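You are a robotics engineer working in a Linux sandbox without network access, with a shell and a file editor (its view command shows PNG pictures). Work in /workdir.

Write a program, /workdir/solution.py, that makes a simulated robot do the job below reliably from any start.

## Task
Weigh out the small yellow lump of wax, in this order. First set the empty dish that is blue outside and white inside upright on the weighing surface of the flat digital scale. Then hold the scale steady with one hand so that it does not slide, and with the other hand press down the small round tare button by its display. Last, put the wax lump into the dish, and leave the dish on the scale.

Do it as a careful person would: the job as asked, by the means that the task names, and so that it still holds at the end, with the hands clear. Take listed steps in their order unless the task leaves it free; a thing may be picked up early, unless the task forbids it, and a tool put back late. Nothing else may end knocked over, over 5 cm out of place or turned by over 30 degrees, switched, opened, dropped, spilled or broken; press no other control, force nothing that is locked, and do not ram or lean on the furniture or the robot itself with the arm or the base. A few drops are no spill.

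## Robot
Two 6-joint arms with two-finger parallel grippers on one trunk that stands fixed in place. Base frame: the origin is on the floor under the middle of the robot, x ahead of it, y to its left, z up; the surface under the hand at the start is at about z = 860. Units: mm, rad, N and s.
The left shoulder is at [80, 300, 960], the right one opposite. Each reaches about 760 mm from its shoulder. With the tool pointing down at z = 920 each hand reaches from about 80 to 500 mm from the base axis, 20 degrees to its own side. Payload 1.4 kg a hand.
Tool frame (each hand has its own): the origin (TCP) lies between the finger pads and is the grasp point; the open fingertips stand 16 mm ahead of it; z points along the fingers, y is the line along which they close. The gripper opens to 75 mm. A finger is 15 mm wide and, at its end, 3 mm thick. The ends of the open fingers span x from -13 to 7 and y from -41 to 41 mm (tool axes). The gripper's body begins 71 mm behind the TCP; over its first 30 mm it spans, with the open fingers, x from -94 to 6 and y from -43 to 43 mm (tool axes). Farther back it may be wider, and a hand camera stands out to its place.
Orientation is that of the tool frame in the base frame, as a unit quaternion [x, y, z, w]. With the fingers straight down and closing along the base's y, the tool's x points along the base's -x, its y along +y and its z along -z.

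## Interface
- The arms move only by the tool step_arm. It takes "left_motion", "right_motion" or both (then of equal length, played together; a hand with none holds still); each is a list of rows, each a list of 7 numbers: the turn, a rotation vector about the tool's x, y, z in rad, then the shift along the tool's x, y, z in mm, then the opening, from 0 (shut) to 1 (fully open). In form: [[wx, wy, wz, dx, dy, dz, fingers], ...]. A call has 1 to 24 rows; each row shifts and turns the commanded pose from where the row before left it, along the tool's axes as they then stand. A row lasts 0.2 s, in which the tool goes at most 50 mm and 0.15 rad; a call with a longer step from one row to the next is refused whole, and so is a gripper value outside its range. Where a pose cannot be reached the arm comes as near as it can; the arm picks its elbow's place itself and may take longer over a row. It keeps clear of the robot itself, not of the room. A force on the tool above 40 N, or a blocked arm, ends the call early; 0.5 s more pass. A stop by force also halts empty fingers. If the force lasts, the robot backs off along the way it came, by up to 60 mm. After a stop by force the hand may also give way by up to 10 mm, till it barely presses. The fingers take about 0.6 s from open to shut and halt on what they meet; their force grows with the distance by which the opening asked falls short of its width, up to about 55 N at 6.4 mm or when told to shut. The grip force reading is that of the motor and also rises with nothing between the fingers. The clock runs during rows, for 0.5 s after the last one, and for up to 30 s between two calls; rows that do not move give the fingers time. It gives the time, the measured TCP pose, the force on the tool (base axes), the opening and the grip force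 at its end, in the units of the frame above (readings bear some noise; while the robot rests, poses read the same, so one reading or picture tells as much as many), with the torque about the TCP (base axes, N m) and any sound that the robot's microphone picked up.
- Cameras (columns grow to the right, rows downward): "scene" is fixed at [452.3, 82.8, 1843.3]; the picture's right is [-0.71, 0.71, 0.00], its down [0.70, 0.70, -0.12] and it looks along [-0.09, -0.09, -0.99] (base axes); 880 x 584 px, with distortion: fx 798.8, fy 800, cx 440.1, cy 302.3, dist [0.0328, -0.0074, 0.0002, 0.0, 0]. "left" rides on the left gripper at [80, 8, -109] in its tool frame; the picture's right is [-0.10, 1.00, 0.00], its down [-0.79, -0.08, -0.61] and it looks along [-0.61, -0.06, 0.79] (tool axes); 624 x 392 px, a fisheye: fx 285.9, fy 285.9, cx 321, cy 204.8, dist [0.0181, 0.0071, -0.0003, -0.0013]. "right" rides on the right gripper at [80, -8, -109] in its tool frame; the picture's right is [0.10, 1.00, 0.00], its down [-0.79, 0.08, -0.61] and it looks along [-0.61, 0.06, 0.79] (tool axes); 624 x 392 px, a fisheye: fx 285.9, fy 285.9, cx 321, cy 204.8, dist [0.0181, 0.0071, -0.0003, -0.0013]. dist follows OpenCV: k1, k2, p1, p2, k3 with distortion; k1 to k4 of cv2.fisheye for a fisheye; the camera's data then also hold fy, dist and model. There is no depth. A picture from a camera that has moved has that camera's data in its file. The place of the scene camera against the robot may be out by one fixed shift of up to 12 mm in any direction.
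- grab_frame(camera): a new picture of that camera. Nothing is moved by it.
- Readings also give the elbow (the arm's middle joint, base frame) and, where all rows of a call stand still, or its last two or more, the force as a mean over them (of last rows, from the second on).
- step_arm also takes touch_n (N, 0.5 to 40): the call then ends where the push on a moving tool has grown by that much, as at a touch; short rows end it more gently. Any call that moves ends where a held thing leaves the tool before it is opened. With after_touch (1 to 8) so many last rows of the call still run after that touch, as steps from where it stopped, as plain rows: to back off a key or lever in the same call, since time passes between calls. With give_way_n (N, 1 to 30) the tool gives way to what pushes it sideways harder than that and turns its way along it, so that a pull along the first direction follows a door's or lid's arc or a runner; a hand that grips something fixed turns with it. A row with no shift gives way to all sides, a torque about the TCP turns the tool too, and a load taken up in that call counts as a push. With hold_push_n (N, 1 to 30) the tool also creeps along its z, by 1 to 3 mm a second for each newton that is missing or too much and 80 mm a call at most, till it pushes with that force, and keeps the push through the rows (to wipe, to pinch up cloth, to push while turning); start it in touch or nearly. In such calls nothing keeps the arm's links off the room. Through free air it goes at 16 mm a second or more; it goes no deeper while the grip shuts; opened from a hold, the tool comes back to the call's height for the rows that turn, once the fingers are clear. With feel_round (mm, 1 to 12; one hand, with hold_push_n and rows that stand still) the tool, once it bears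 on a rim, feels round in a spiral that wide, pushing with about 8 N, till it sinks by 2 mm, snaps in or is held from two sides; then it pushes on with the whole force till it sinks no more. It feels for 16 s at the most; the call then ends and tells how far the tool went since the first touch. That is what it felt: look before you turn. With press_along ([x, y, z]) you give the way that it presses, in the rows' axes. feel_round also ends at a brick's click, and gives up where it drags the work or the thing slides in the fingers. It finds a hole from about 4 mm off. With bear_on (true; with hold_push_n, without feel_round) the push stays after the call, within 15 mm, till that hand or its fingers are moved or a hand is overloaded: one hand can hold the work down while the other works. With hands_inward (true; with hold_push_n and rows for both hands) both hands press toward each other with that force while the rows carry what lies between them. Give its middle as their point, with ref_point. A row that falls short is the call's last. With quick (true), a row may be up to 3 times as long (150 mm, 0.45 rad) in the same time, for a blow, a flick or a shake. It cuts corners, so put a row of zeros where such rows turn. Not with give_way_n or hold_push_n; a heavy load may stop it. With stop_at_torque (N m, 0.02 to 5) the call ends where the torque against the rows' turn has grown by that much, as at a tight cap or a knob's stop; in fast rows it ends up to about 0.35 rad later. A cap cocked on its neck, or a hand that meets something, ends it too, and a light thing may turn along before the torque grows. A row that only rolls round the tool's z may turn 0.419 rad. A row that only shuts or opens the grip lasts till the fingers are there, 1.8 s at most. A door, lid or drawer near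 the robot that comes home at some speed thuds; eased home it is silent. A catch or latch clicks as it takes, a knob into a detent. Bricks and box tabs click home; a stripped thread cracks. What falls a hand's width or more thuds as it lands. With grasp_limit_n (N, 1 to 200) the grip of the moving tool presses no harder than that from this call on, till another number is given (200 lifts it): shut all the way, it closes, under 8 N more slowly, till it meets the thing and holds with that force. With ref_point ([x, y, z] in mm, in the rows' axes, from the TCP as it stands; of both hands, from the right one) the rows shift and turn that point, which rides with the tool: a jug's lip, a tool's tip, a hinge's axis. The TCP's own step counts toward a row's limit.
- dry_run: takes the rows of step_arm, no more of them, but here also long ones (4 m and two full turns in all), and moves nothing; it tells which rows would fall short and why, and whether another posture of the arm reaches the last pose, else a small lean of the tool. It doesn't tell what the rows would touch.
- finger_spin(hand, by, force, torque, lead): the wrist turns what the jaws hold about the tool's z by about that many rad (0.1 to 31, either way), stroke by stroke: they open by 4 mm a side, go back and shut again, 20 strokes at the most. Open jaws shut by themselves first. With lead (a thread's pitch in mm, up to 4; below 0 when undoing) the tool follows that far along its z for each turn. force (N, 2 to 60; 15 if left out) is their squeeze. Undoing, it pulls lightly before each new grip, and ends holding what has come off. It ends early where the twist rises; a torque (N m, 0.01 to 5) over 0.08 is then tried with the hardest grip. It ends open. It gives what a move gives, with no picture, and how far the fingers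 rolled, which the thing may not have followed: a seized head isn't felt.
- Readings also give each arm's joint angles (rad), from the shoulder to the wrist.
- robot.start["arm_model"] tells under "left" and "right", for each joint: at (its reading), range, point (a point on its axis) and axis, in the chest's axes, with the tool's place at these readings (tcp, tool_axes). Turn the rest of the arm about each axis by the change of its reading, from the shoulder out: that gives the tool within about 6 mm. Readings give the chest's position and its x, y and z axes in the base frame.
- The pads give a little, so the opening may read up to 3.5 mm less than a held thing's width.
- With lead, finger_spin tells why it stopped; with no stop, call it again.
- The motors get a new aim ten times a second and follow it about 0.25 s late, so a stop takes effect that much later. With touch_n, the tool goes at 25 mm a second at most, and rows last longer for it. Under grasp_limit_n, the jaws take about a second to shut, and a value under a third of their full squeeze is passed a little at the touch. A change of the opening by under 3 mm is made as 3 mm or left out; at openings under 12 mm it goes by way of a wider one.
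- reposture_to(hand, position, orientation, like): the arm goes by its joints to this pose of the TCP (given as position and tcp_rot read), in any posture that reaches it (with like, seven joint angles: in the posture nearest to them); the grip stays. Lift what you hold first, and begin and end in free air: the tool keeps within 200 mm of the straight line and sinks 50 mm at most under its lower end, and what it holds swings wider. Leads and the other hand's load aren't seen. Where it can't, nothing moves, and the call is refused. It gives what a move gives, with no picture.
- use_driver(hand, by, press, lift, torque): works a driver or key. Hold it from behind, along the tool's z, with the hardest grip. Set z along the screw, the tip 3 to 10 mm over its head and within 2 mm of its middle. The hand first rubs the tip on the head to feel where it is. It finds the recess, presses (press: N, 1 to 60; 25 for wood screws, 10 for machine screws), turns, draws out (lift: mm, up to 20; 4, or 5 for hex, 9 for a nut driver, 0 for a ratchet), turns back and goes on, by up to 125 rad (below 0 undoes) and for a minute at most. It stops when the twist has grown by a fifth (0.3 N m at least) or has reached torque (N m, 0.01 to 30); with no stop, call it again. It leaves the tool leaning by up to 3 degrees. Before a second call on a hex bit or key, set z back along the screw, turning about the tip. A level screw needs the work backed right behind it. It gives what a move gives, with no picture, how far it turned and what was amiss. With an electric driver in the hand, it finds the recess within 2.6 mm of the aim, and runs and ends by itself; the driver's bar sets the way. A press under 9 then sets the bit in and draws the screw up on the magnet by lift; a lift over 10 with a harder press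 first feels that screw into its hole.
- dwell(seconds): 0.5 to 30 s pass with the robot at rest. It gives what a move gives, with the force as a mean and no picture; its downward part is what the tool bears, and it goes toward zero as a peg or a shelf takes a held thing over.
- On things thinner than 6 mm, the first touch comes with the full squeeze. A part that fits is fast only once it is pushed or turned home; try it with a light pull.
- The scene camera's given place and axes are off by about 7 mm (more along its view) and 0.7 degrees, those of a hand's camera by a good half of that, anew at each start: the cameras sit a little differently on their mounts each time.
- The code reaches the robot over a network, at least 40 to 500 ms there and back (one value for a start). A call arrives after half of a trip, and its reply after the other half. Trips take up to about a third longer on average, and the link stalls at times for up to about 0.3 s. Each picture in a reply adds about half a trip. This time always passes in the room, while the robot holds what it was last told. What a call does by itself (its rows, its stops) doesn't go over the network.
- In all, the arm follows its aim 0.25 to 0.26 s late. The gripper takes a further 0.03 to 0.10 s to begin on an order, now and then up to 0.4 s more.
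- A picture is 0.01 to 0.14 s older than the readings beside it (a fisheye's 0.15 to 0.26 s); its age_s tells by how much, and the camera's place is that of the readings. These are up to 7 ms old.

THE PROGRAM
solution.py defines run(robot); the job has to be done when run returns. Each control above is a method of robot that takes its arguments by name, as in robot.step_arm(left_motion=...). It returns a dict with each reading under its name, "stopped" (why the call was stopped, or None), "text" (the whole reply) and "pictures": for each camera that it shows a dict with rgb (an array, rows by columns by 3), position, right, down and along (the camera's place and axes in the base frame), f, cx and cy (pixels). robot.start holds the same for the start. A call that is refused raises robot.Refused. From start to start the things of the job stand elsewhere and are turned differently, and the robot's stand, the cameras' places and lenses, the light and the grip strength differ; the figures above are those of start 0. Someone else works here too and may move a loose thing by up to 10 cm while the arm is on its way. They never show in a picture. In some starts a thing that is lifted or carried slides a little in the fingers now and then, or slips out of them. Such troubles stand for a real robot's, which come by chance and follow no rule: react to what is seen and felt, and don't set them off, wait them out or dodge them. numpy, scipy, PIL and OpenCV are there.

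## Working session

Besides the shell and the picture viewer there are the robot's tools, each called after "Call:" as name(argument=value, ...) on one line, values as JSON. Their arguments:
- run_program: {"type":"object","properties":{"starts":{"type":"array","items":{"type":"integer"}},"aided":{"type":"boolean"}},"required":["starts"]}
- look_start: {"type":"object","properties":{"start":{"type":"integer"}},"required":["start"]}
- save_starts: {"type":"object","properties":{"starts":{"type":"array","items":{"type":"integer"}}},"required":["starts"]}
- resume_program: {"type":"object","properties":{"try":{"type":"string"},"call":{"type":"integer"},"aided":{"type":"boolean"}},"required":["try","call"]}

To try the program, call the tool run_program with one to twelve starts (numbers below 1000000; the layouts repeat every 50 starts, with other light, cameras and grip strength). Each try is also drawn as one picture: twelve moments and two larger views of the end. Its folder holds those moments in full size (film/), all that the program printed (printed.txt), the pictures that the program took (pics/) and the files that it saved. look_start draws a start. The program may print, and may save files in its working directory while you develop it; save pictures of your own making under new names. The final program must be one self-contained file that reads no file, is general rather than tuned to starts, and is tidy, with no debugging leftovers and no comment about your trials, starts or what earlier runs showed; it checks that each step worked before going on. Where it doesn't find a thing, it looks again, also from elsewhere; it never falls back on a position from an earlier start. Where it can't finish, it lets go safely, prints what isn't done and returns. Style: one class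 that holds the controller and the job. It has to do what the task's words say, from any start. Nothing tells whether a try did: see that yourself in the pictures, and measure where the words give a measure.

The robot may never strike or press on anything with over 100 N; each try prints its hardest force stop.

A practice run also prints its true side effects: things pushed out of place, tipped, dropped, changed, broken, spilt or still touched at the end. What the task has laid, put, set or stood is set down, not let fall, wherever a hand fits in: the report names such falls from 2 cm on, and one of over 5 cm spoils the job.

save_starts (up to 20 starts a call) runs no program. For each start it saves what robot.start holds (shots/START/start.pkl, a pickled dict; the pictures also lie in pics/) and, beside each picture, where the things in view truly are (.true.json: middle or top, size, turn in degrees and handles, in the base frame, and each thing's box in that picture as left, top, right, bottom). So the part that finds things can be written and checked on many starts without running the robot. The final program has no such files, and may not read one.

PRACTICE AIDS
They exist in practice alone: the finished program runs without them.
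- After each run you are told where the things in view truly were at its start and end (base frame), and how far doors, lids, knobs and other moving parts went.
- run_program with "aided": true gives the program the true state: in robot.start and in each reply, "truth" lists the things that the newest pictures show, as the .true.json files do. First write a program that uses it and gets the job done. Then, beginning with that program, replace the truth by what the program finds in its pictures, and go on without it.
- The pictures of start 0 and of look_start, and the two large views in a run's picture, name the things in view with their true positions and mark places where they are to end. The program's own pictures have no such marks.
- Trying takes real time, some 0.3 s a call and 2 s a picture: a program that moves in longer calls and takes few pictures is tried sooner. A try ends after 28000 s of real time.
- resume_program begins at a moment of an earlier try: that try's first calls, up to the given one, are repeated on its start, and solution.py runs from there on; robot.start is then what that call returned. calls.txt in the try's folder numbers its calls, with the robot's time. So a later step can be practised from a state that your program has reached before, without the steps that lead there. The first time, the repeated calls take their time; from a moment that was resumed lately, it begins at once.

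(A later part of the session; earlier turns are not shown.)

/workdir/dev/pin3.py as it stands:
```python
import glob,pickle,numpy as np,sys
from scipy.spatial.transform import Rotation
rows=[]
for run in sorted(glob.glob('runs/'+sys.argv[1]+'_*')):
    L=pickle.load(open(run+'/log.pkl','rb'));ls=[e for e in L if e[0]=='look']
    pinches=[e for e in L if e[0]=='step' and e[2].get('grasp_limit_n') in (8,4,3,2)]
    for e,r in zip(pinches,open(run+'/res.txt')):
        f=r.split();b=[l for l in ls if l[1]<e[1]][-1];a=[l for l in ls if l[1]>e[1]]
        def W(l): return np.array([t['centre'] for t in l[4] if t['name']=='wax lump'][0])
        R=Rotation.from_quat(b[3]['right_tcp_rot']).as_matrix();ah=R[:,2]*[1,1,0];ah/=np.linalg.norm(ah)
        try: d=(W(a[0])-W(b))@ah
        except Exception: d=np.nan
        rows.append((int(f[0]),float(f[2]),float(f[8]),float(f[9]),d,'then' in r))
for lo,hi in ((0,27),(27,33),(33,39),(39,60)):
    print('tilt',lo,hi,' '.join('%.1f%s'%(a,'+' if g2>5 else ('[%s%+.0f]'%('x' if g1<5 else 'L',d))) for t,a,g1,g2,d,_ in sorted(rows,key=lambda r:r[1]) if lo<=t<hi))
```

Call:
run_program(starts=[56,62,68,65,115,118], aided=true)

```text
start 56: the program ran to its end; ended at 641 s after 363 calls; force stops 0; side effects: none; picture: runs/051_start56/film.png
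truly, at the start (base frame, mm): weighing dish middle [437.0, 244.0, 875.0], turned -24.0 degrees; pigment scale pan top [496.0, -20.0, 878.0], turned -101.0 degrees; pigment scale middle [478.0, -17.0, 869.0], turned -101.0 degrees; pigment scale tare button middle [383.0, -55.0, 879.0], slid to -0.0 (shut 0.0, open 2.0); wax lump middle [599.0, -236.0, 865.0], turned 153.0 degrees; white tissue middle [747.0, -174.0, 861.0], its own corners [[718.0, -100.0, 861.0], [677.0, -212.0, 860.0], [775.0, -248.0, 860.0], [816.0, -136.0, 862.0]], 100% lying open; lilac tissue middle [749.0, -153.0, 860.0], its own corners [[727.0, -76.0, 860.0], [676.0, -184.0, 860.0], [771.0, -229.0, 860.0], [822.0, -121.0, 860.0]], 100% lying open; recipe card middle [480.0, -680.0, 860.0], its own corners [[438.0, -619.0, 860.0], [447.0, -746.0, 860.0], [522.0, -741.0, 860.0], [513.0, -614.0, 860.0]], 100% lying open; batch stamp middle [630.0, -620.0, 899.0], turned -90.0 degrees; birch painting panel middle [780.0, -420.0, 869.0], turned -94.0 degrees; pencil middle [771.0, -92.0, 863.0], turned 157.0 degrees
truly, at the end (base frame, mm): weighing dish middle [437.0, 244.0, 875.0], turned -24.0 degrees; pigment scale pan top [496.0, -20.0, 878.0], turned -101.0 degrees; pigment scale middle [478.0, -17.0, 869.0], turned -101.0 degrees; pigment scale tare button middle [383.0, -55.0, 879.0], slid to -0.0 (shut 0.0, open 2.0); wax lump middle [665.0, -223.0, 865.0], turned -14.0 degrees; white tissue middle [747.0, -174.0, 861.0], its own corners [[718.0, -100.0, 861.0], [677.0, -212.0, 860.0], [775.0, -248.0, 860.0], [816.0, -136.0, 862.0]], 100% lying open; lilac tissue middle [749.0, -153.0, 860.0], its own corners [[727.0, -76.0, 860.0], [676.0, -184.0, 860.0], [771.0, -229.0,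 860.0], [822.0, -121.0, 860.0]], 100% lying open; pencil middle [771.0, -92.0, 863.0], turned 157.0 degrees; birch painting panel middle [780.0, -420.0, 869.0], turned -94.0 degrees; red pigment jar middle [782.0, -33.0, 917.0], turned -90.0 degrees; ochre pigment jar middle [844.0, -78.0, 918.0], turned -90.0 degrees; dried dye root middle [856.0, -83.0, 951.0], turned -115.0 degrees; dried dye root middle [862.0, -88.0, 952.0], turned -119.0 degrees; red-stained jar lid middle [747.0, 63.0, 865.0], turned 90.0 degrees; violet pigment jar middle [820.0, 42.0, 917.0], turned -90.0 degrees; magenta pigment jar middle [885.0, -16.0, 917.0], turned -90.0 degrees
truly, parts that move: pigment scale tare button slides from 0 (shut) to 2 (open) mm: -0 at the start, -0 to -0 on the way, -0 at the end

start 62: the program ran to its end; ended at 714 s after 370 calls; force stops 0; side effects: none; picture: runs/051_start62/film.png
truly, at the start (base frame, mm): weighing dish middle [578.0, 202.0, 875.0], turned 77.0 degrees; pigment scale pan top [550.0, -104.0, 878.0], turned -103.0 degrees; pigment scale middle [532.0, -100.0, 869.0], turned -103.0 degrees; pigment scale tare button middle [436.0, -135.0, 879.0], slid to -0.0 (shut 0.0, open 2.0); wax lump middle [612.0, -271.0, 865.0], turned 152.0 degrees; white tissue middle [747.0, -224.0, 861.0], its own corners [[718.0, -150.0, 861.0], [677.0, -262.0, 860.0], [775.0, -298.0, 860.0], [816.0, -186.0, 862.0]], 100% lying open; lilac tissue middle [749.0, -203.0, 860.0], its own corners [[727.0, -126.0, 860.0], [676.0, -234.0, 860.0], [771.0, -279.0, 860.0], [822.0, -171.0, 860.0]], 100% lying open; pigment spoon middle [750.0, 275.0, 867.0], turned 5.0 degrees; granite grinding slab middle [765.0, 435.0,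 870.0], turned -87.0 degrees; pencil middle [771.0, -142.0, 863.0], turned 157.0 degrees; birch painting panel middle [780.0, -470.0, 869.0], turned -94.0 degrees; porcelain muller middle [685.0, 610.0, 911.0], turned -90.0 degrees; navy jar lid middle [784.0, 131.0, 865.0], turned -90.0 degrees; batch stamp middle [630.0, -670.0, 899.0], turned -90.0 degrees; recipe card middle [480.0, -730.0, 860.0], its own corners [[438.0, -669.0, 860.0], [447.0, -796.0, 860.0], [522.0, -791.0, 860.0], [513.0, -664.0, 860.0]], 100% lying open; red pigment jar middle [782.0, -83.0, 917.0], turned -90.0 degrees
truly, at the end (base frame, mm): weighing dish middle [578.0, 202.0, 875.0], turned 77.0 degrees; pigment scale pan top [550.0, -104.0, 878.0], turned -103.0 degrees; pigment scale middle [532.0, -100.0, 869.0], turned -103.0 degrees; pigment scale tare button middle [436.0, -135.0, 879.0], slid to -0.0 (shut 0.0, open 2.0); wax lump middle [604.0, -276.0, 867.0], turned 1.0 degrees; white tissue middle [747.0, -224.0, 861.0], its own corners [[718.0, -150.0, 861.0], [677.0, -262.0, 860.0], [775.0, -298.0, 860.0], [816.0, -186.0, 862.0]], 100% lying open; lilac tissue middle [749.0, -203.0, 860.0], its own corners [[727.0, -126.0, 860.0], [676.0, -234.0, 860.0], [771.0, -279.0, 860.0], [822.0, -171.0, 860.0]], 100% lying open; pencil middle [771.0, -142.0, 863.0], turned 157.0 degrees; red pigment jar middle [782.0, -83.0, 917.0], turned -90.0 degrees; birch painting panel middle [780.0, -470.0, 869.0], turned -94.0 degrees; ochre pigment jar middle [844.0, -128.0, 918.0], turned -90.0 degrees; dried dye root middle [856.0, -133.0, 951.0], turned -115.0 degrees; dried dye root middle [862.0, -138.0, 952.0], turned -119.0 degrees; red-stained jar lid middle [747.0, 13.0, 865.0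], turned 90.0 degrees; pestle middle [507.0, 779.0, 954.0], turned -34.0 degrees; mortar middle [536.0, 760.0, 905.0], turned -60.0 degrees
truly, parts that move: pigment scale tare button slides from 0 (shut) to 2 (open) mm: -0 at the start, -0 to -0 on the way, -0 at the end

start 68: the program ran to its end; ended at 147 s after 82 calls; force stops 0; side effects: none; picture: runs/051_start68/film.png
truly, at the start (base frame, mm): weighing dish middle [557.0, 140.0, 875.0], turned 44.0 degrees; pigment scale pan top [498.0, -184.0, 878.0], turned -85.0 degrees; pigment scale middle [480.0, -186.0, 869.0], turned -85.0 degrees; pigment scale tare button middle [399.0, -248.0, 879.0], slid to -0.0 (shut 0.0, open 2.0); wax lump middle [599.0, -404.0, 865.0], turned 155.0 degrees; granite grinding slab middle [765.0, 385.0, 870.0], turned -87.0 degrees; pigment spoon middle [750.0, 225.0, 867.0], turned 5.0 degrees; porcelain muller middle [685.0, 560.0, 911.0], turned -90.0 degrees; mortar middle [536.0, 710.0, 905.0], turned -60.0 degrees; white tissue middle [747.0, -274.0, 861.0], its own corners [[718.0, -200.0, 861.0], [677.0, -312.0, 860.0], [775.0, -348.0, 860.0], [816.0, -236.0, 862.0]], 100% lying open; lilac tissue middle [749.0, -253.0, 860.0], its own corners [[727.0, -176.0, 860.0], [676.0, -284.0, 860.0], [771.0, -329.0, 860.0], [822.0, -221.0, 860.0]], 100% lying open; navy jar lid middle [784.0, 81.0, 865.0], turned -90.0 degrees
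truly, at the end (base frame, mm): weighing dish middle [557.0, 140.0, 875.0], turned 44.0 degrees; pigment scale pan top [498.0, -184.0, 878.0], turned -85.0 degrees; pigment scale middle [480.0, -186.0, 869.0], turned -85.0 degrees; pigment scale tare button middle [399.0, -248.0, 879.0], slid to -0.0 (shut 0.0, open 2.0); wax lump middle [524.0, -360.0, 865.0], turned 166.0 degrees; white tissue middle [747.0, -274.0, 861.0], its own corners [[718.0, -200.0, 861.0], [677.0, -312.0, 860.0], [775.0, -348.0, 860.0], [816.0, -236.0, 862.0]], 100% lying open; lilac tissue middle [749.0, -253.0, 860.0], its own corners [[727.0, -176.0, 860.0], [676.0, -284.0, 860.0], [771.0, -329.0, 860.0], [822.0, -221.0, 860.0]], 100% lying open; birch painting panel middle [780.0, -520.0, 869.0], turned -94.0 degrees; pencil middle [771.0, -192.0, 863.0], turned 157.0 degrees; mortar middle [536.0, 710.0, 905.0], turned -60.0 degrees; red pigment jar middle [782.0, -133.0, 917.0], turned -90.0 degrees; ochre pigment jar middle [844.0, -178.0, 918.0], turned -90.0 degrees; batch stamp middle [630.0, -720.0, 899.0], turned -90.0 degrees; dried dye root middle [862.0, -188.0, 952.0], turned -119.0 degrees; sponge middle [780.0, -720.0, 876.0]; red-stained jar lid middle [747.0, -37.0, 865.0], turned 90.0 degrees
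truly, parts that move: pigment scale tare button slides from 0 (shut) to 2 (open) mm: -0 at the start, -0 to -0 on the way, -0 at the end

start 65: the program ran to its end; ended at 633 s after 343 calls; force stops 0; side effects: none; picture: runs/051_start65/film.png
truly, at the start (base frame, mm): weighing dish middle [641.0, 167.0, 875.0], turned -143.0 degrees; pigment scale pan top [606.0, -73.0, 878.0], turned -64.0 degrees; pigment scale middle [590.0, -81.0, 869.0], turned -64.0 degrees; pigment scale tare button middle [537.0, -169.0, 879.0], slid to -0.0 (shut 0.0, open 2.0); wax lump middle [640.0, -247.0, 865.0], turned -164.0 degrees; white tissue middle [797.0, -224.0, 861.0], its own corners [[768.0, -150.0, 861.0], [727.0, -262.0, 860.0], [825.0, -298.0, 860.0], [866.0, -186.0, 862.0]], 100% lying open; lilac tissue middle [799.0, -203.0, 860.0], its own corners [[777.0, -126.0, 860.0], [726.0, -234.0, 860.0], [821.0, -279.0, 860.0], [872.0, -171.0, 860.0]], 100% lying open; pigment spoon middle [800.0, 275.0, 867.0], turned 5.0 degrees; granite grinding slab middle [815.0, 435.0, 870.0], turned -87.0 degrees; recipe card middle [530.0, -730.0, 860.0], its own corners [[488.0, -669.0, 860.0], [497.0, -796.0, 860.0], [572.0, -791.0, 860.0], [563.0, -664.0, 860.0]], 100% lying open
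truly, at the end (base frame, mm): weighing dish middle [641.0, 167.0, 875.0], turned -143.0 degrees; pigment scale pan top [606.0, -73.0, 878.0], turned -64.0 degrees; pigment scale middle [590.0, -81.0, 869.0], turned -64.0 degrees; pigment scale tare button middle [537.0, -169.0, 879.0], slid to -0.0 (shut 0.0, open 2.0); wax lump middle [645.0, -225.0, 865.0], turned -132.0 degrees; white tissue middle [797.0, -224.0, 861.0], its own corners [[768.0, -150.0, 861.0], [727.0, -262.0, 860.0], [825.0, -298.0, 860.0], [866.0, -186.0, 862.0]], 100% lying open; lilac tissue middle [799.0, -203.0, 860.0], its own corners [[777.0, -126.0, 860.0], [726.0, -234.0, 860.0], [821.0, -279.0, 860.0], [872.0, -171.0, 860.0]], 100% lying open; pencil middle [821.0, -142.0, 863.0], turned 157.0 degrees; red pigment jar middle [832.0, -83.0, 917.0], turned -90.0 degrees; ochre pigment jar middle [894.0, -128.0, 918.0], turned -90.0 degrees; red-stained jar lid middle [797.0, 13.0, 865.0], turned 90.0 degrees; birch painting panel middle [830.0, -470.0, 869.0], turned -94.0 degrees; violet pigment jar middle [870.0, -8.0, 917.0], turned -90.0 degrees; magenta pigment jar middle [935.0, -66.0, 917.0], turned -90.0 degrees; mortar middle [586.0, 760.0, 905.0], turned -60.0 degrees; violet-stained jar lid middle [871.0, 68.0, 865.0], turned 90.0 degrees
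truly, parts that move: pigment scale tare button slides from 0 (shut) to 2 (open) mm: -0 at the start, -0 to -0 on the way, -0 at the end

start 115: the program ran to its end; ended at 673 s after 353 calls; force stops 0; side effects: none; picture: runs/051_start115/film.png
truly, at the start (base frame, mm): weighing dish middle [641.0, 167.0, 875.0], turned -143.0 degrees; pigment scale pan top [606.0, -73.0, 878.0], turned -64.0 degrees; pigment scale middle [590.0, -81.0, 869.0], turned -64.0 degrees; pigment scale tare button middle [537.0, -169.0, 879.0], slid to -0.0 (shut 0.0, open 2.0); wax lump middle [640.0, -247.0, 865.0], turned -164.0 degrees; white tissue middle [797.0, -224.0, 861.0], its own corners [[768.0, -150.0, 861.0], [727.0, -262.0, 860.0], [825.0, -298.0, 860.0], [866.0, -186.0, 862.0]], 100% lying open; lilac tissue middle [799.0, -203.0, 860.0], its own corners [[777.0, -126.0, 860.0], [726.0, -234.0, 860.0], [821.0, -279.0, 860.0], [872.0, -171.0, 860.0]], 100% lying open; pigment spoon middle [800.0, 275.0, 867.0], turned 5.0 degrees; granite grinding slab middle [815.0, 435.0, 870.0], turned -87.0 degrees; recipe card middle [530.0, -730.0, 860.0], its own corners [[488.0, -669.0, 860.0], [497.0, -796.0, 860.0], [572.0, -791.0, 860.0], [563.0, -664.0, 860.0]], 100% lying open
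truly, at the end (base frame, mm): weighing dish middle [641.0, 167.0, 875.0], turned -143.0 degrees; pigment scale pan top [606.0, -73.0, 878.0], turned -64.0 degrees; pigment scale middle [590.0, -81.0, 869.0], turned -64.0 degrees; pigment scale tare button middle [537.0, -169.0, 879.0], slid to -0.0 (shut 0.0, open 2.0); wax lump middle [687.0, -244.0, 865.0], turned 169.0 degrees; white tissue middle [797.0, -224.0, 861.0], its own corners [[768.0, -150.0, 861.0], [727.0, -262.0, 860.0], [825.0, -298.0, 860.0], [866.0, -186.0, 862.0]], 100% lying open; lilac tissue middle [799.0, -203.0, 860.0], its own corners [[777.0, -126.0, 860.0], [726.0, -234.0, 860.0], [821.0, -279.0, 860.0], [872.0, -171.0, 860.0]], 100% lying open; pencil middle [821.0, -142.0, 863.0], turned 157.0 degrees; red pigment jar middle [832.0, -83.0, 917.0], turned -90.0 degrees; ochre pigment jar middle [894.0, -128.0, 918.0], turned -90.0 degrees; dried dye root middle [906.0, -133.0, 951.0], turned -115.0 degrees; dried dye root middle [912.0, -138.0, 952.0], turned -119.0 degrees; birch painting panel middle [830.0, -470.0, 869.0], turned -94.0 degrees; red-stained jar lid middle [797.0, 13.0, 865.0], turned 90.0 degrees; violet pigment jar middle [870.0, -8.0, 917.0], turned -90.0 degrees; magenta pigment jar middle [935.0, -66.0, 917.0], turned -90.0 degrees
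truly, parts that move: pigment scale tare button slides from 0 (shut) to 2 (open) mm: -0 at the start, -0 to -0 on the way, -0 at the end

start 118: the program ran to its end; ended at 405 s after 236 calls; force stops 0; side effects: none; picture: runs/051_start118/film.png
truly, at the start (base frame, mm): weighing dish middle [557.0, 140.0, 875.0], turned 44.0 degrees; pigment scale pan top [498.0, -184.0, 878.0], turned -85.0 degrees; pigment scale middle [480.0, -186.0, 869.0], turned -85.0 degrees; pigment scale tare button middle [399.0, -248.0, 879.0], slid to -0.0 (shut 0.0, open 2.0); wax lump middle [599.0, -404.0, 865.0], turned 155.0 degrees; granite grinding slab middle [765.0, 385.0, 870.0], turned -87.0 degrees; pigment spoon middle [750.0, 225.0, 867.0], turned 5.0 degrees; porcelain muller middle [685.0, 560.0, 911.0], turned -90.0 degrees; mortar middle [536.0, 710.0, 905.0], turned -60.0 degrees; white tissue middle [747.0, -274.0, 861.0], its own corners [[718.0, -200.0, 861.0], [677.0, -312.0, 860.0], [775.0, -348.0, 860.0], [816.0, -236.0, 862.0]], 100% lying open; navy jar lid middle [784.0, 81.0, 865.0], turned -90.0 degrees; lilac tissue middle [749.0, -253.0, 860.0], its own corners [[727.0, -176.0, 860.0], [676.0, -284.0, 860.0], [771.0, -329.0, 860.0], [822.0, -221.0, 860.0]], 100% lying open
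truly, at the end (base frame, mm): weighing dish middle [557.0, 140.0, 875.0], turned 44.0 degrees; pigment scale pan top [498.0, -184.0, 878.0], turned -85.0 degrees; pigment scale middle [480.0, -186.0, 869.0], turned -85.0 degrees; pigment scale tare button middle [399.0, -248.0, 879.0], slid to -0.0 (shut 0.0, open 2.0); wax lump middle [493.0, -365.0, 865.0], turned -126.0 degrees; white tissue middle [747.0, -274.0, 861.0], its own corners [[718.0, -200.0, 861.0], [677.0, -312.0, 860.0], [775.0, -348.0, 860.0], [816.0, -236.0, 862.0]], 100% lying open; lilac tissue middle [749.0, -253.0, 860.0], its own corners [[727.0, -176.0, 860.0], [676.0, -284.0, 860.0], [771.0, -329.0, 860.0], [822.0, -221.0, 860.0]], 100% lying open; birch painting panel middle [780.0, -520.0, 869.0], turned -94.0 degrees; pencil middle [771.0, -192.0, 863.0], turned 157.0 degrees; mortar middle [536.0, 710.0, 905.0], turned -60.0 degrees; red pigment jar middle [782.0, -133.0, 917.0], turned -90.0 degrees; ochre pigment jar middle [844.0, -178.0, 918.0], turned -90.0 degrees; batch stamp middle [630.0, -720.0, 899.0], turned -90.0 degrees; red-stained jar lid middle [747.0, -37.0, 865.0], turned 90.0 degrees; sponge middle [780.0, -720.0, 876.0]; porcelain muller middle [685.0, 560.0, 911.0], turned -90.0 degrees
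truly, parts that move: pigment scale tare button slides from 0 (shut) to 2 (open) mm: -0 at the start, -0 to -0 on the way, -0 at the end
```

```bash
cd /workdir; cp dev/final_v2.py solution.py; python3 dev/pin3.py 051; grep -c 'then left' runs/050*/res.txt runs/051*/res.txt | tr '\n' ' '
```

```text
tilt 0 27 -7.1[x-33] -6.4[x-9] -4.5[x-17] -4.1[x-19] -3.3+ -2.6+ 1.8[L+5] 2.3[x+7] 3.2+ 4.1+ 4.9+ 5.2+ 5.7+ 6.5+ 9.7[x+11]
tilt 27 33 -10.7[x+0] -5.5[x-114] -4.6[x-8] -4.6+ -4.5[x-97] -3.6+ -3.1+ -2.9+ -0.7+ -0.3+ -0.1[x-12] -0.0+ 0.3+ 0.8+ 1.1+ 2.3+ 2.5+ 2.7+ 2.7+ 2.8+ 3.7+ 4.2+ 6.0[L+2] 6.5[x+17] 7.3[L+3] 9.1+ 15.5[x+7]
tilt 33 39 -7.1[x-12] -6.7[x-6] -6.4[x-8] -5.5+ -5.4+ -4.2[x-9] -2.9[x+24] -2.3+ -2.3+ -1.9+ -1.5+ -1.2+ -1.0+ 0.1+ 0.3+ 0.4+ 0.8[L-10] 0.9+ 1.8+ 1.9+ 2.0+ 2.2+ 2.7+ 2.9+ 3.3+ 3.5+ 4.1[L+5] 6.1[x+nan] 6.4[x+11] 7.0[x+nan] 7.2+
tilt 39 60 -4.0+ -1.1+
runs/050_start106/res.txt:0 runs/050_start115/res.txt:0 runs/050_start118/res.txt:1 runs/050_start56/res.txt:0 runs/050_start62/res.txt:0 runs/050_start63/res.txt:0 runs/050_start65/res.txt:0 runs/050_start68/res.txt:0 runs/051_start115/res.txt:0 runs/051_start118/res.txt:1 runs/051_start56/res.txt:0 runs/051_start62/res.txt:0 runs/051_start65/res.txt:0 runs/051_start68/res.txt:0 
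```

```bash
cd /workdir; md5sum solution.py dev/final_v2.py; cat dev/mk.sh; grep -n "PINCH" dev/core.py dev/job.py; wc -l dev/core.py dev/job.py
```

```text
c7b9a703fbbc64f22234ade6b07b9778  solution.py
c7b9a703fbbc64f22234ade6b07b9778  dev/final_v2.py
#!/bin/bash
cd /workdir
if [ "$1" = final ]; then cat dev/core.py dev/job.py > solution.py; else cat dev/core.py dev/job.py dev/tail.py $1 > solution.py; fi
python3 -m py_compile solution.py && wc -l solution.py
dev/core.py:45:PINCH = np.array([-0.5, 0.0, 10.0])
dev/job.py:180:        tcp = ground - (axes @ PINCH) * [1, 1, 0] - np.outer((axes[:, 2] @ FINGERTIP.T).min(1), UP)
dev/job.py:449:            off = (wax.at - tcp - axes @ PINCH) * [1, 1, 0]
  523 dev/core.py
  526 dev/job.py
 1049 total
```

```bash
cd /workdir; sed -n 1,520p solution.py
```

```text
"""Weigh out a lump of wax: dish on the scale, tare with the scale held, wax into the dish.

The scene camera gives the rough layout. Every grasp and press is aimed with the hand's own
camera, relative to its fingertips, and heights are found by touch. Units: mm, rad, N.
"""
from contextlib import suppress
from itertools import product
from types import SimpleNamespace

import cv2
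import numpy as np
from scipy import ndimage
from scipy.spatial.transform import Rotation

UP = np.array([0.0, 0.0, 1.0])
TABLE_Z = 860.0
FARTHEST = 800.0  # No hand gets at a thing farther ahead than this.
FLAT = 2.2  # A line of sight counts as flat if it runs more than so many times as far as it drops.
HANDS = {"left": 1, "right": -1}
BACKLASH = np.array([0.0025, 0.011, 0.007, 0.005, 0.004, 0.004])  # How far each joint trails, at 500 mm reach.
LOOKOUTS = [(560, -380), (560, 260), (560, -220), (560, 100), (560, -60), (440, -380), (440, 260), (640, -140)]
STEPS = ["set the dish on the scale", "tare the scale while holding it", "put the wax into the dish"]

# The scale, in its own frame: origin in the middle of the glass, y away from the display.
SCALE_HALF = np.array([85.0, 110.0])
SCALE_HEIGHT = 18.0
SCALE_CORNER = 20.0
GLASS = 5.0
DISPLAY = np.array([0.0, -86.0, 0.0])
DISPLAY_HALF = np.array([30.0, 12.0])
BUTTON = np.array([55.0, -86.0, 3.0])
BUTTON_RADIUS = 9.0
PAN = np.array([0.0, 18.0, 0.0])
HOLD = np.array([-57.0, -82.0, 0.0])  # Beside the display, where a push is not weighed.
ZERO_WIDTH = (23.0, 35.0)  # The width of "0 g" on the display; the dish's weight has a digit more.

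DISH_RADIUS = 40.6
DISH_HEIGHT = 30.0
DISH_DEPTH = 22.5
WALL_SLOPE = 26.0  # Degrees from the vertical, just under the rim.
WAX_HEIGHT = 10.0

# The hand, in the tool frame. A finger's y counts outward from its pad.
FINGERTIP = np.array([[6.0, 0.0, 15.0], [-5.0, 0.0, 15.0]])
PINCH = np.array([-0.5, 0.0, 10.0])
RIM_GRIP = np.array([-8.0, 0.0, -4.0])
FINGER_END = np.array([[-23, 0, -8], [-16, 0, 3], [-5, 0, 14.5], [6, 0.6, 15], [6, 2.6, 15], [6, 4.9, 1], [6, 7, -12]])
FINGER = np.array([[7, -1, 16], [7, 4, 16], [7, 9, -12], [7, 25, -52], [7, 25, -68], [7, -1, -68],
                   [-6, -1, 16], [-18, -1, 3], [-62, -1, -55]], float)
FINGER_BALLS = np.array([[0, 2, 8, 9], [-6, 3, -10, 15], [-18, 8, -42, 28]], float)
BODY_BALLS = np.array([[-18, -32, -86, 27], [-18, 32, -86, 27], [-70, -32, -86, 27], [-70, 32, -86, 27],
                       [-45, 0, -125, 38], [35, 0, -115, 20], [86, 0, -117, 25]], float)


# ---------------------------------------------------------------- geometry and kinematics

def turn(vector):
    return Rotation.from_rotvec(vector).as_matrix()


def turn_of(matrix):
    return Rotation.from_matrix(matrix).as_rotvec()


def length(vector):
    return np.linalg.norm(vector, axis=-1)


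def unit(vector):
    return vector / length(vector)[..., None]


def apart(a, b):
    """Distance as seen from above."""
    return length((a - b)[..., :2])


def spot_on(thing, point):
    return thing.at + point @ turn(thing.yaw * UP).T


def local_to(thing, points):
    return (points - thing.at) @ turn(thing.yaw * UP)


def beyond_scale(scale, points):
    """How far the points lie outside the scale's outline, as seen from above."""
    return length(np.maximum(np.abs(local_to(scale, points)[..., :2]) - SCALE_HALF, 0))


def on_pan(dish, scale, within):
    return apart(dish.at, spot_on(scale, PAN)) < within


def read_arm(start, hand):
    model = start["arm_model"][hand]
    chest, chest_axes = np.array(start["chest position"]), np.array(start["chest axes"])
    used = np.ptp(model["range"], axis=1) > 0
    limits = np.array(model["range"])[used] + [0.16, -0.16]  # The end stops may come sooner than the readings say.
    arm = SimpleNamespace(
        used=used, zero=np.array(model["at"])[used], limits=limits,
        pivots=chest + np.array(model["point"])[used] @ chest_axes,
        hinges=unit(np.array(model["axis"])[used] @ chest_axes), tcp=chest + np.array(model["tcp"]) @ chest_axes,
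        axes=Rotation.from_matrix((np.array(model["tool_axes"]) @ chest_axes).T).as_matrix())
    upper, fore = np.diff(arm.pivots[1:4], axis=0)
    bend = np.arctan2(np.cross(upper, fore) @ arm.hinges[2], upper @ fore)
    arm.limits[2, 0] = arm.zero[2] - bend + 0.4  # The elbow is never quite straightened.
    return arm


def forward(arm, joints):
    """Tool places and axes, and the joints' pivots and hinges, for rows of joint angles."""
    axes, origin = np.tile(np.eye(3), (len(joints), 1, 1)), np.zeros((len(joints), 3))
    pivots, hinges = [], []
    for pivot, hinge, angles in zip(arm.pivots, arm.hinges, (joints - arm.zero).T):
        pivots.append(origin + axes @ pivot)
        hinges.append(axes @ hinge)
        axes = axes @ turn(np.outer(angles, hinge))
        origin = pivots[-1] - axes @ pivot
    return origin + axes @ arm.tcp, axes @ arm.axes, np.stack(pivots, 1), np.stack(hinges, 1)


def inverse(arm, tcp, axes, lever=100.0):
    """Joint angles that come nearest to each pose, and by how much they miss it (a radian counts as lever mm)."""
    joints = np.tile(arm.zero, (len(tcp), 1))
    for _ in range(40):
        at, turned, pivots, hinges = forward(arm, joints)
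        error = np.c_[tcp - at, lever * turn_of(axes @ turned.transpose(0, 2, 1))]
        effect = np.concatenate([np.cross(hinges, at[:, None] - pivots), lever * hinges], 2)
        square = effect @ effect.transpose(0, 2, 1) + np.multiply.outer(100 + 200 * length(error), np.eye(6))
        pull = (effect @ error[..., None])[..., 0]
        low, high = np.maximum(arm.limits[:, 0] - joints, -0.4), np.minimum(arm.limits[:, 1] - joints, 0.4)
        step, stiff = np.zeros_like(joints), np.zeros_like(joints)
        for _ in range(3):  # A joint that would pass its bound is held there, and the others make up for it.
            step = np.linalg.solve(square + stiff[..., None] * np.eye(6), (pull + stiff * step)[..., None])[..., 0]
            stiff[(step < low) | (step > high)] = 1e9
            step = np.clip(step, low, high)
        joints += step
    return joints, length(error)


def arm_balls(arm, joints, gap):
    """Middles and radii of balls that cover fingers, gripper, camera, wrist and forearm."""
    tcp, axes, pivots, hinges = forward(arm, joints)
    finger = FINGER_BALLS + [0, gap / 2, 0, 0]
    tool = np.vstack([finger, finger * [1, -1, 1, 1], BODY_BALLS])
    wrist = [pivots[:, 4] + hinges[:, 4] * along for along in (-45, 0, 30)]
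    forearm = [pivots[:, 3] + (pivots[:, 2] - pivots[:, 3]) * share for share in (0, 0.25, 0.5)]
    middles = np.concatenate([tcp[:, None] + tool[:, :3] @ axes.transpose(0, 2, 1), np.stack(wrist + forearm, 1)], 1)
    return middles, np.r_[tool[:, 3], [40.0] * 6]


def tool_axes(heading, tilt, lean, roll):
    """Fingers down, tilted ahead along the heading, leant sideways and rolled; all in degrees."""
    angles = np.stack(np.broadcast_arrays(heading, -np.asarray(tilt), lean), -1)
    return (Rotation.from_euler("ZYX", angles, degrees=True).as_matrix() @ np.diag([-1.0, 1.0, -1.0])
            @ turn(np.multiply.outer(np.radians(roll), UP)))


def slant(axes):
    """By how much the fingers point away from straight down."""
    return np.arccos(np.clip(-axes[..., 2, 2], -1, 1))


def lowest_edge(axes):
    """Where the shut fingers, held so, first touch a level top: from the TCP, in base axes."""
    front = np.clip(0.5 - 2.5 * axes[..., 2, :1], 0, 1)
    return (axes @ (FINGERTIP[1] + front * (FINGERTIP[0] - FINGERTIP[1]))[..., None])[..., 0]


def tip_height(tcp, axes):
    return tcp[2] + min(FINGERTIP @ axes[2])


def options(*choices):
    return np.array(list(product(*choices)), float).T


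# ---------------------------------------------------------------- cameras

def make_view(picture):
    rgb = np.ascontiguousarray(picture["rgb"], np.uint8)
    r, g, b = cv2.split(np.log(rgb.astype(np.float32) + 40))
    axes = np.array([picture[name] for name in ("right", "down", "along")], float).T
    at = np.array(picture["position"], float)
    return SimpleNamespace(
        rgb=rgb, tones=cv2.merge([(r + g + b) / 3, g - (r + b) / 2, r - b]), free=np.ones(r.shape, np.uint8),
        at=at, axes=Rotation.from_matrix(axes).as_matrix(), tip=None,
        focal=np.array([picture["f"], picture.get("fy", picture["f"])]), dist=np.array(picture["dist"], float),
        middle=np.array([picture["cx"], picture["cy"]]), fisheye=picture["model"] == "fisheye")


def project(view, points):
    x, y, z = np.moveaxis((points - view.at) @ view.axes, -1, 0)
    d = view.dist
    if view.fisheye:
        r = np.hypot(x, y) + 1e-9
        t = np.minimum(np.arctan2(r, z), 1.6)
        k = t * np.polyval([d[3], d[2], d[1], d[0], 1], t * t) / r
        flat = np.stack([x * k, y * k], -1)
    else:
        x, y = x / np.maximum(z, 1), y / np.maximum(z, 1)
        r2 = np.minimum(x * x + y * y, 1.5)
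        k = np.polyval([d[4], d[1], d[0], 1], r2) + 2 * (d[2] * y + d[3] * x)
        flat = np.stack([x * k + d[3] * r2, y * k + d[2] * r2], -1)
    return flat * view.focal + view.middle


def rays(view, pixels):
    matrix = np.array([[view.focal[0], 0, view.middle[0]], [0, view.focal[1], view.middle[1]], [0, 0, 1]])
    undistort = cv2.fisheye.undistortPoints if view.fisheye else cv2.undistortPoints
    flat = undistort(np.asarray(pixels, float).reshape(-1, 1, 2), matrix, view.dist).reshape(-1, 2)
    return unit(np.c_[flat, np.ones(len(flat))]) @ view.axes.T


def at_height(view, point, z):
    """Where the line of sight through the point comes to height z."""
    return view.at + (point - view.at) * (z - view.at[2]) / (point[2] - view.at[2])


def seen_flat(view, point):
    return apart(view.at, point) > FLAT * (view.at[2] - point[2])


def sample(image, pixels, how=cv2.INTER_LINEAR):
    pixels = np.asarray(pixels, np.float32)
    grid = pixels[None] if pixels.ndim == 2 else pixels
    values = cv2.remap(image, grid, None, how, borderMode=cv2.BORDER_REPLICATE)
    return values[0] if pixels.ndim == 2 else values


def seen(view, pixels):
    inside = ((pixels > 3) & (pixels < np.array(view.free.shape[::-1]) - 4)).all(-1)
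    return inside & (sample(view.free, pixels, cv2.INTER_NEAREST) > 0)


def hide_fingers(view, tcp, axes, gap):
    for side in (-1, 1):
        corners = (FINGER + [0, gap / 2, 0]) * [1, side, 1]
        ends = np.array(list(product(corners, corners)))
        lines = ends[:, :1] + np.linspace(0, 1, 9)[:, None] * (ends[:, 1:] - ends[:, :1])
        cv2.polylines(view.free, list(np.round(project(view, tcp + lines @ axes.T)).astype(np.int32)), False, 0, 3)
    view.free[-50:] = 0
    view.free[:] = ~ndimage.binary_fill_holes(view.free == 0)


def finger_offset(view, corners):
    """By how many pixels the dark, grey end of a finger lies off its expected corners, and how clearly."""
    pixels = project(view, corners)
    along = np.diff(pixels, axis=0)
    out = unit(along[:, ::-1] * [1, -1])
    out = np.tile(out * np.sign(np.sum(out * (pixels[:-1] - pixels.mean(0)))), (5, 1)) * 1.5
    points = (pixels[:-1] + np.linspace(0.1, 0.9, 5)[:, None, None] * along).reshape(-1, 2)
    offsets = np.mgrid[-30:30:0.4, -30:30:0.4].reshape(2, -1).T
    log = cv2.GaussianBlur(np.log(view.rgb.astype(np.float32) + 15), (0, 0), 0.7)
    light_and_warmth = cv2.merge([log.max(2), log[..., 0] - log[..., 2]])
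    outside, inside = (sample(light_and_warmth, offsets[:, None] + points + step) for step in (out, -out))
    marks = np.mean(np.sqrt(np.maximum(outside - inside, 0).sum(-1)), 1)
    return offsets[marks.argmax()], marks.max()


def camera_shift(view, tcp, axes, gap):
    """By how much a hand camera's given place is out (tool axes), judged by the open fingertips."""
    sights, across = [], axes[:, 1] * gap
    for side in (-1, 1):
        offset, mark = finger_offset(view, tcp + ((FINGER_END + [0, gap / 2, 0]) * [1, side, 1]) @ axes.T)
        if mark < 0.4:
            return None
        sights.append(rays(view, project(view, tcp + axes @ FINGERTIP[0] + side * across / 2) + offset)[0])
    ranges = np.linalg.lstsq(np.c_[-sights[0], sights[1]], across, rcond=None)[0]
    miss = length(ranges[1] * sights[1] - ranges[0] * sights[0] - across)
    shift = FINGERTIP[0] - (view.at + ranges @ sights / 2 - tcp) @ axes
    return shift if miss < 1.8 and length(shift) < 22 else None


# ---------------------------------------------------------------- finding things

def steps(span, spacing):
    count = int(round(span / spacing))
    return (np.arange(count) + 0.5) / max(count, 1)


def outline(middle, half, corner, spacing):
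    """Points and outward normals round a rectangle with rounded corners."""
    points, normals = [], []
    inner = np.asarray(half, float) - corner
    for quarter, sign in enumerate(([1, 1], [-1, 1], [-1, -1], [1, -1])):
        out = np.array([np.cos(quarter * np.pi / 2), np.sin(quarter * np.pi / 2)])
        along = np.array([-out[1], out[0]])
        side = 2 * abs(along @ inner)
        for s in steps(side, spacing):
            points.append(out * (abs(out @ inner) + corner) + along * side * (s - 0.5))
            normals.append(out)
        for s in steps(corner * np.pi / 2, spacing):
            normals.append(out * np.cos(s * np.pi / 2) + along * np.sin(s * np.pi / 2))
            points.append(inner * sign + corner * normals[-1])
    zeros = np.zeros(len(points))
    return np.c_[points, zeros] + middle, np.c_[normals, zeros]


def edge_model(*parts):
    """Join (points, normals, sign) parts; sign 1 is brighter outside, -1 inside, 0 either."""
    return SimpleNamespace(points=np.vstack([p[0] for p in parts]), normals=np.vstack([p[1] for p in parts]),
                           sign=np.concatenate([np.broadcast_to(p[2], len(p[0])) for p in parts]))


def scale_edges(eye):
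    """The scale's edges as they show from eye (in the scale's frame)."""
    points, normals = outline(np.zeros(3), SCALE_HALF, SCALE_CORNER, 6)
    near = np.sum((eye - points) * normals, 1) > 0
    points[near, 2] -= GLASS
    return edge_model((points, normals, near.astype(int)), (*outline(DISPLAY, DISPLAY_HALF, 0, 3), -1),
                      (*outline(BUTTON, [BUTTON_RADIUS] * 2, BUTTON_RADIUS, 3.5), 0))


def dish_edges(eye):
    return edge_model((*outline(np.zeros(3), [DISH_RADIUS] * 2, DISH_RADIUS, 4), -1))


# A thing's place is the middle of its top. The weights are for brightness, greenness and warmth.
SCALE = SimpleNamespace(edges=scale_edges, contrast=np.diag([1.0, 1.5, 1.0]), brighter=np.array([1.0, 2.0, 0.0]),
                        height=SCALE_HEIGHT, yaws=np.radians(np.arange(-180, 180, 4.0)))
DISH = SimpleNamespace(edges=dish_edges, contrast=np.diag([0.25, 0.0, 1.0]), brighter=np.array([0.1, 0.0, 1.0]),
                       height=DISH_HEIGHT, yaws=np.zeros(1))


def edge_distances(tones, kind):
    """Distance to the nearest edge: 16 maps by the way it brightens, then 8 by direction alone."""
    fine = cv2.merge([cv2.GaussianBlur(c, (0, 0), s) for c, s in zip(cv2.split(tones), (0.8, 1.2, 1.2))])
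    gy, gx = np.gradient(fine, axis=(0, 1))
    cx, cy = gx @ kind.contrast, gy @ kind.contrast
    spread, skew = np.sum(cx * cx - cy * cy, -1), 2 * np.sum(cx * cy, -1)
    angle = np.arctan2(skew, spread) / 2
    angle += np.pi * (np.cos(angle) * (gx @ kind.brighter) + np.sin(angle) * (gy @ kind.brighter) < 0)
    size = np.hypot(spread, skew) ** 0.5
    size = np.minimum(size / np.clip(2 * np.median(size), 0.006, 0.017) * 100, 20000)
    edges = cv2.Canny((size * np.cos(angle)).astype(np.int16), (size * np.sin(angle)).astype(np.int16),
                      100, 170, L2gradient=True) > 0
    edges &= (size > 1.25 * cv2.GaussianBlur(size, (0, 0), 3)) | (size > 600)
    maps = [cv2.distanceTransform((~edges | (np.cos(angle - k * np.pi / 8) < 0.93)).astype(np.uint8), cv2.DIST_L2, 5)
            for k in range(16)]
    return np.array(maps + [np.minimum(maps[k], maps[k + 8]) for k in range(8)])


def edge_slots(outward, sign):
    """Which of the distance maps holds edges with these normals in the picture."""
    k = np.round(np.arctan2(outward[:, 1], outward[:, 0]) / (np.pi / 8)).astype(int)
    return np.where(sign == 0, 16 + k % 8, (k + 8 * (sign < 0)) % 16)


def sweep(view, kind, count, pitch=2.0):
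    """The likeliest places and turns of a thing anywhere on the table, best first."""
    x, y = np.meshgrid(np.arange(240, FARTHEST + 120, pitch), np.arange(-600, 600, pitch))
    places = np.stack([x, y, np.full_like(x, TABLE_Z + kind.height)], -1)
    pixels = project(view, places)
    match = np.maximum(1 - edge_distances(sample(view.tones, pixels), kind) / 2.5, 0)
    model = kind.edges(1000 * UP)
    pad = int(length(model.points).max() / pitch) + 2
    match = np.pad(np.where(seen(view, pixels), match, np.float32(0.15)), ((0, 0), (pad, pad), (pad, pad)))
    rows, columns = x.shape
    totals = []
    for yaw in kind.yaws:
        cells = np.round(model.points @ turn(yaw * UP).T / pitch).astype(int) + pad
        slots = edge_slots(model.normals @ turn(yaw * UP).T, model.sign)
        totals.append(sum(match[k, r:r + rows, c:c + columns] for k, (c, r, _) in zip(slots, cells)) / len(slots))
    total, turns = np.max(totals, 0), np.argmax(totals, 0)
    total[x > FARTHEST + 40] = 0
    if view.tip is not None:  # A hand's camera shows far things too flat to tell them apart.
        total[apart(places, view.at) > FLAT * (view.at[2] - TABLE_Z - kind.height)] = 0
    peaks = map(tuple, np.argwhere((total == ndimage.maximum_filter(total, 21)) & (total > 0.2)))
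    best = sorted(peaks, key=lambda peak: -total[peak])[:count]
    return [SimpleNamespace(at=places[peak], yaw=kind.yaws[turns[peak]]) for peak in best]


def evolve(score, crowd, size, rounds, random):
    """Improve the best of a crowd of guesses by differential evolution; best first."""
    marks = score(crowd)
    order = np.argsort(-marks)[:size]
    crowd, marks = crowd[order], marks[order]
    for _ in range(rounds):
        a, b, c = random.integers(size, size=(3, size))
        trial = crowd + random.uniform(0.2, 0.8, (size, 1)) * (crowd[a] - crowd[b])
        trial += random.uniform(0, 0.6, (size, 1)) * (crowd[np.argsort(-marks)[c // 5]] - crowd)
        new = score(trial)
        crowd[new > marks] = trial[new > marks]
        marks = np.maximum(marks, new)
    return crowd[np.argsort(-marks)], marks.max()


def fit(view, kind, guess):
    """Lay a thing's edges on the picture near a guess.

    A hand truly leans by some degrees against its readings. That lean about the fingertips is
    fitted too and taken out, so the result and its view tell where things lie from the fingertips.
    """
    pivot = guess.at if view.tip is None else view.tip
    spread = np.array([3, 3, 5, 0.01, 0.01, 0.03] if view.tip is None else [14, 14, 8, 0.04, 0.04, 0.05])
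    spread[5] *= len(kind.yaws) > 1
    model = kind.edges(local_to(guess, view.at))
    maps = edge_distances(view.tones, kind)
    stack = maps.reshape(-1, maps.shape[2])

    def pixels(crowd, points):
        x = crowd * spread
        level = points @ turn(np.outer(guess.yaw + x[:, 5], UP)).transpose(0, 2, 1)
        level += (guess.at - pivot + x[:, :3])[:, None]
        return project(view, pivot + level @ turn(x[:, 3:] * [1, 1, 0]).transpose(0, 2, 1))

    def slots_at(member):
        here, along, out = (pixels(member[None], model.points + step)[0]
                            for step in (0, np.cross(UP, model.normals), model.normals))
        across = (along - here)[:, ::-1] * [1, -1]
        return edge_slots(across * np.sign(np.sum(across * (out - here), 1))[:, None], model.sign)

    def gaps(crowd):
        where = pixels(crowd, model.points)
        return sample(stack, where + np.outer(slots, [0, maps.shape[1]])), seen(view, where)

    def score(crowd):
        gap, visible = gaps(crowd)
        return np.where(visible, np.maximum(1 - gap / reach, 0), 0.3).mean(1) - 0.003 * np.sum(crowd ** 2, 1)

    random = np.random.default_rng(0)
    results = []
    for _ in range(1 if view.tip is None else 3):
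        crowd, slots = random.normal(size=(1500, 6)), slots_at(np.zeros(6))
        for reach, size, rounds in ((12, 250, 10), (7, 150, 14), (4, 80, 16), (2.5, 40, 30)):
            crowd, mark = evolve(score, crowd, size, rounds, random)
            slots = slots_at(crowd[0]) if reach <= 4 else slots
        results.append((mark, crowd[:1], slots))
    mark, best, slots = max(results, key=lambda result: result[0])
    gap, visible = gaps(best)
    x = best[0] * spread
    lean = turn(x[3:] * [1, 1, 0])
    righted = SimpleNamespace(**{**vars(view), "at": pivot + (view.at - pivot) @ lean, "axes": lean.T @ view.axes})
    return SimpleNamespace(at=guess.at + x[:3], yaw=guess.yaw + x[5], mark=mark, view=righted,
                           share=np.sum((gap < 1.5) & visible) / max(visible.sum(), 0.45 * visible.size),
                           pixels=lambda points: pixels(best, points)[0])


def balanced(view):
    """The picture's logarithmic colours, with the pale table as zero."""
    log = np.log(cv2.GaussianBlur(view.rgb.astype(np.float32), (0, 0), 0.8) + 12)
    unclipped = log[view.rgb.max(2) < 252]
    return log - np.median(unclipped[unclipped[:, 2] >= np.percentile(unclipped[:, 2], 85)], 0)


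def has_dish_colours(view, dish):
    """White inside, and some blue on the rim or the outer wall."""
    colours = balanced(view)

    def on_rings(*rings):
        pixels = dish.pixels(np.vstack([outline(z * UP, [r, r], r, 3)[0] for r, z in rings]))
        return sample(colours, pixels)[seen(view, pixels)]

    inside, outside = on_rings((16, 0), (24, 0), (30, 0), (35, 0)), on_rings((41.5, 0), (43, 0), (41, -4), (39, -9))
    if len(inside) < 15 or len(outside) < 20:
        return False
    r, g, b = np.median(inside, 0)
    coolest = -0.25 if seen_flat(view, dish.at) else 0.0  # In a flat view, windows may outshine the table.
    white = g > -1.0 and coolest < r - b < 0.35 and abs(g - (r + b) / 2) < 0.1
    return white and r - b - np.percentile(outside[:, 0] - outside[:, 2], 5) > 0.15


def support(view, scale, point, height):
    """The height of what a thing so high, seen at this point, stands on: the scale or the table."""
    glass = TABLE_Z + SCALE_HEIGHT
    return glass if scale and beyond_scale(scale, at_height(view, point, glass + height)) == 0 else TABLE_Z


def settled(view, kind, thing, scale=None):
    """The thing, moved along the line of sight until it stands on its support."""
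    thing.at = at_height(view, thing.at, support(view, scale, thing.at, kind.height) + kind.height)
    return thing


def find(view, kind, guess=None, scale=None):
    """The scale or the dish: near the guess if it is clearly there, else wherever the picture shows it."""
    def fits(guesses, share):
        things = [fit(view, kind, each) for each in guesses]
        return [thing for thing in things if thing.share > share and (kind is SCALE or has_dish_colours(view, thing))]

    things = fits([guess], 0.55) if guess else []
    if not things or things[0].share < 0.75:
        guesses = [settled(view, kind, each, scale) for each in sweep(view, kind, 3)]
        things += fits(guesses, 0.5 if kind is DISH and view.tip is None else 0.65)
    return max(things, key=lambda thing: thing.mark, default=None)


def find_wax(view, z, near, within, whole=True):
    """The yellow blob of the lump's size (or a sliver of it) nearest to a place, with its middle at height z."""
    smallest, palest = ((7, 11), 0.26) if whole else ((2.5, 8), 0.22)
    r, g, b = cv2.split(balanced(view))
    yellow, hue = np.minimum(r, g + 0.05) - b, (r - g) / np.maximum(r - b, 0.01)
    labels, _ = ndimage.label(ndimage.binary_fill_holes((yellow > 0.2) & (hue < 0.3)))
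    circle = outline(np.zeros(3), [1, 1], 1, 0.25)[0][:, :2]
    lumps = []
    for label, box in enumerate(ndimage.find_objects(labels), 1):
        rows, columns = np.argwhere(labels[box] == label).T + [[box[0].start], [box[1].start]]
        if len(rows) < 20 or np.median(yellow[rows, columns]) < palest or np.median(hue[rows, columns]) > 0.24:
            continue
        middle = np.array([columns.mean(), rows.mean()])
        sight = rays(view, middle)[0]
        pixel = abs((z - view.at[2]) / sight[2]) / view.focal[0]
        size = 4 * np.sqrt(np.abs(np.linalg.eigvalsh(np.cov(columns, rows)))) * pixel
        around = sample(r - b, middle + circle * 2 * np.sqrt(len(rows) / np.pi))
        if sight[2] < 0 and all(size > smallest) and size[1] < 28 and np.percentile(around, 65) < 0.28:
            middle[1] = min(middle[1], rows.max() - 5.5 / pixel)  # Something may hide its near side.
            lumps.append(SimpleNamespace(at=at_height(view, view.at + rays(view, middle)[0], z), yaw=0.0))
    lumps = [lump for lump in lumps if apart(lump.at, near) < within and lump.at[0] < FARTHEST]
    return min(lumps, key=lambda lump: apart(lump.at, near), default=None)


def text_width(view, scale):
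    """How wide the writing on the display is, or None if it cannot be made out."""
    x, y = np.meshgrid(np.arange(-27.5, 28, 0.5), np.arange(-7.5, 8, 0.5))
    pixels = scale.pixels(DISPLAY + np.stack([x, y, 0 * x], -1).reshape(-1, 3)).reshape(*x.shape, 2)
    if seen(view, pixels).mean() < 0.97:
        return None
    face = cv2.GaussianBlur(sample(view.rgb.astype(np.float32).mean(2), pixels), (0, 0), 1)
```

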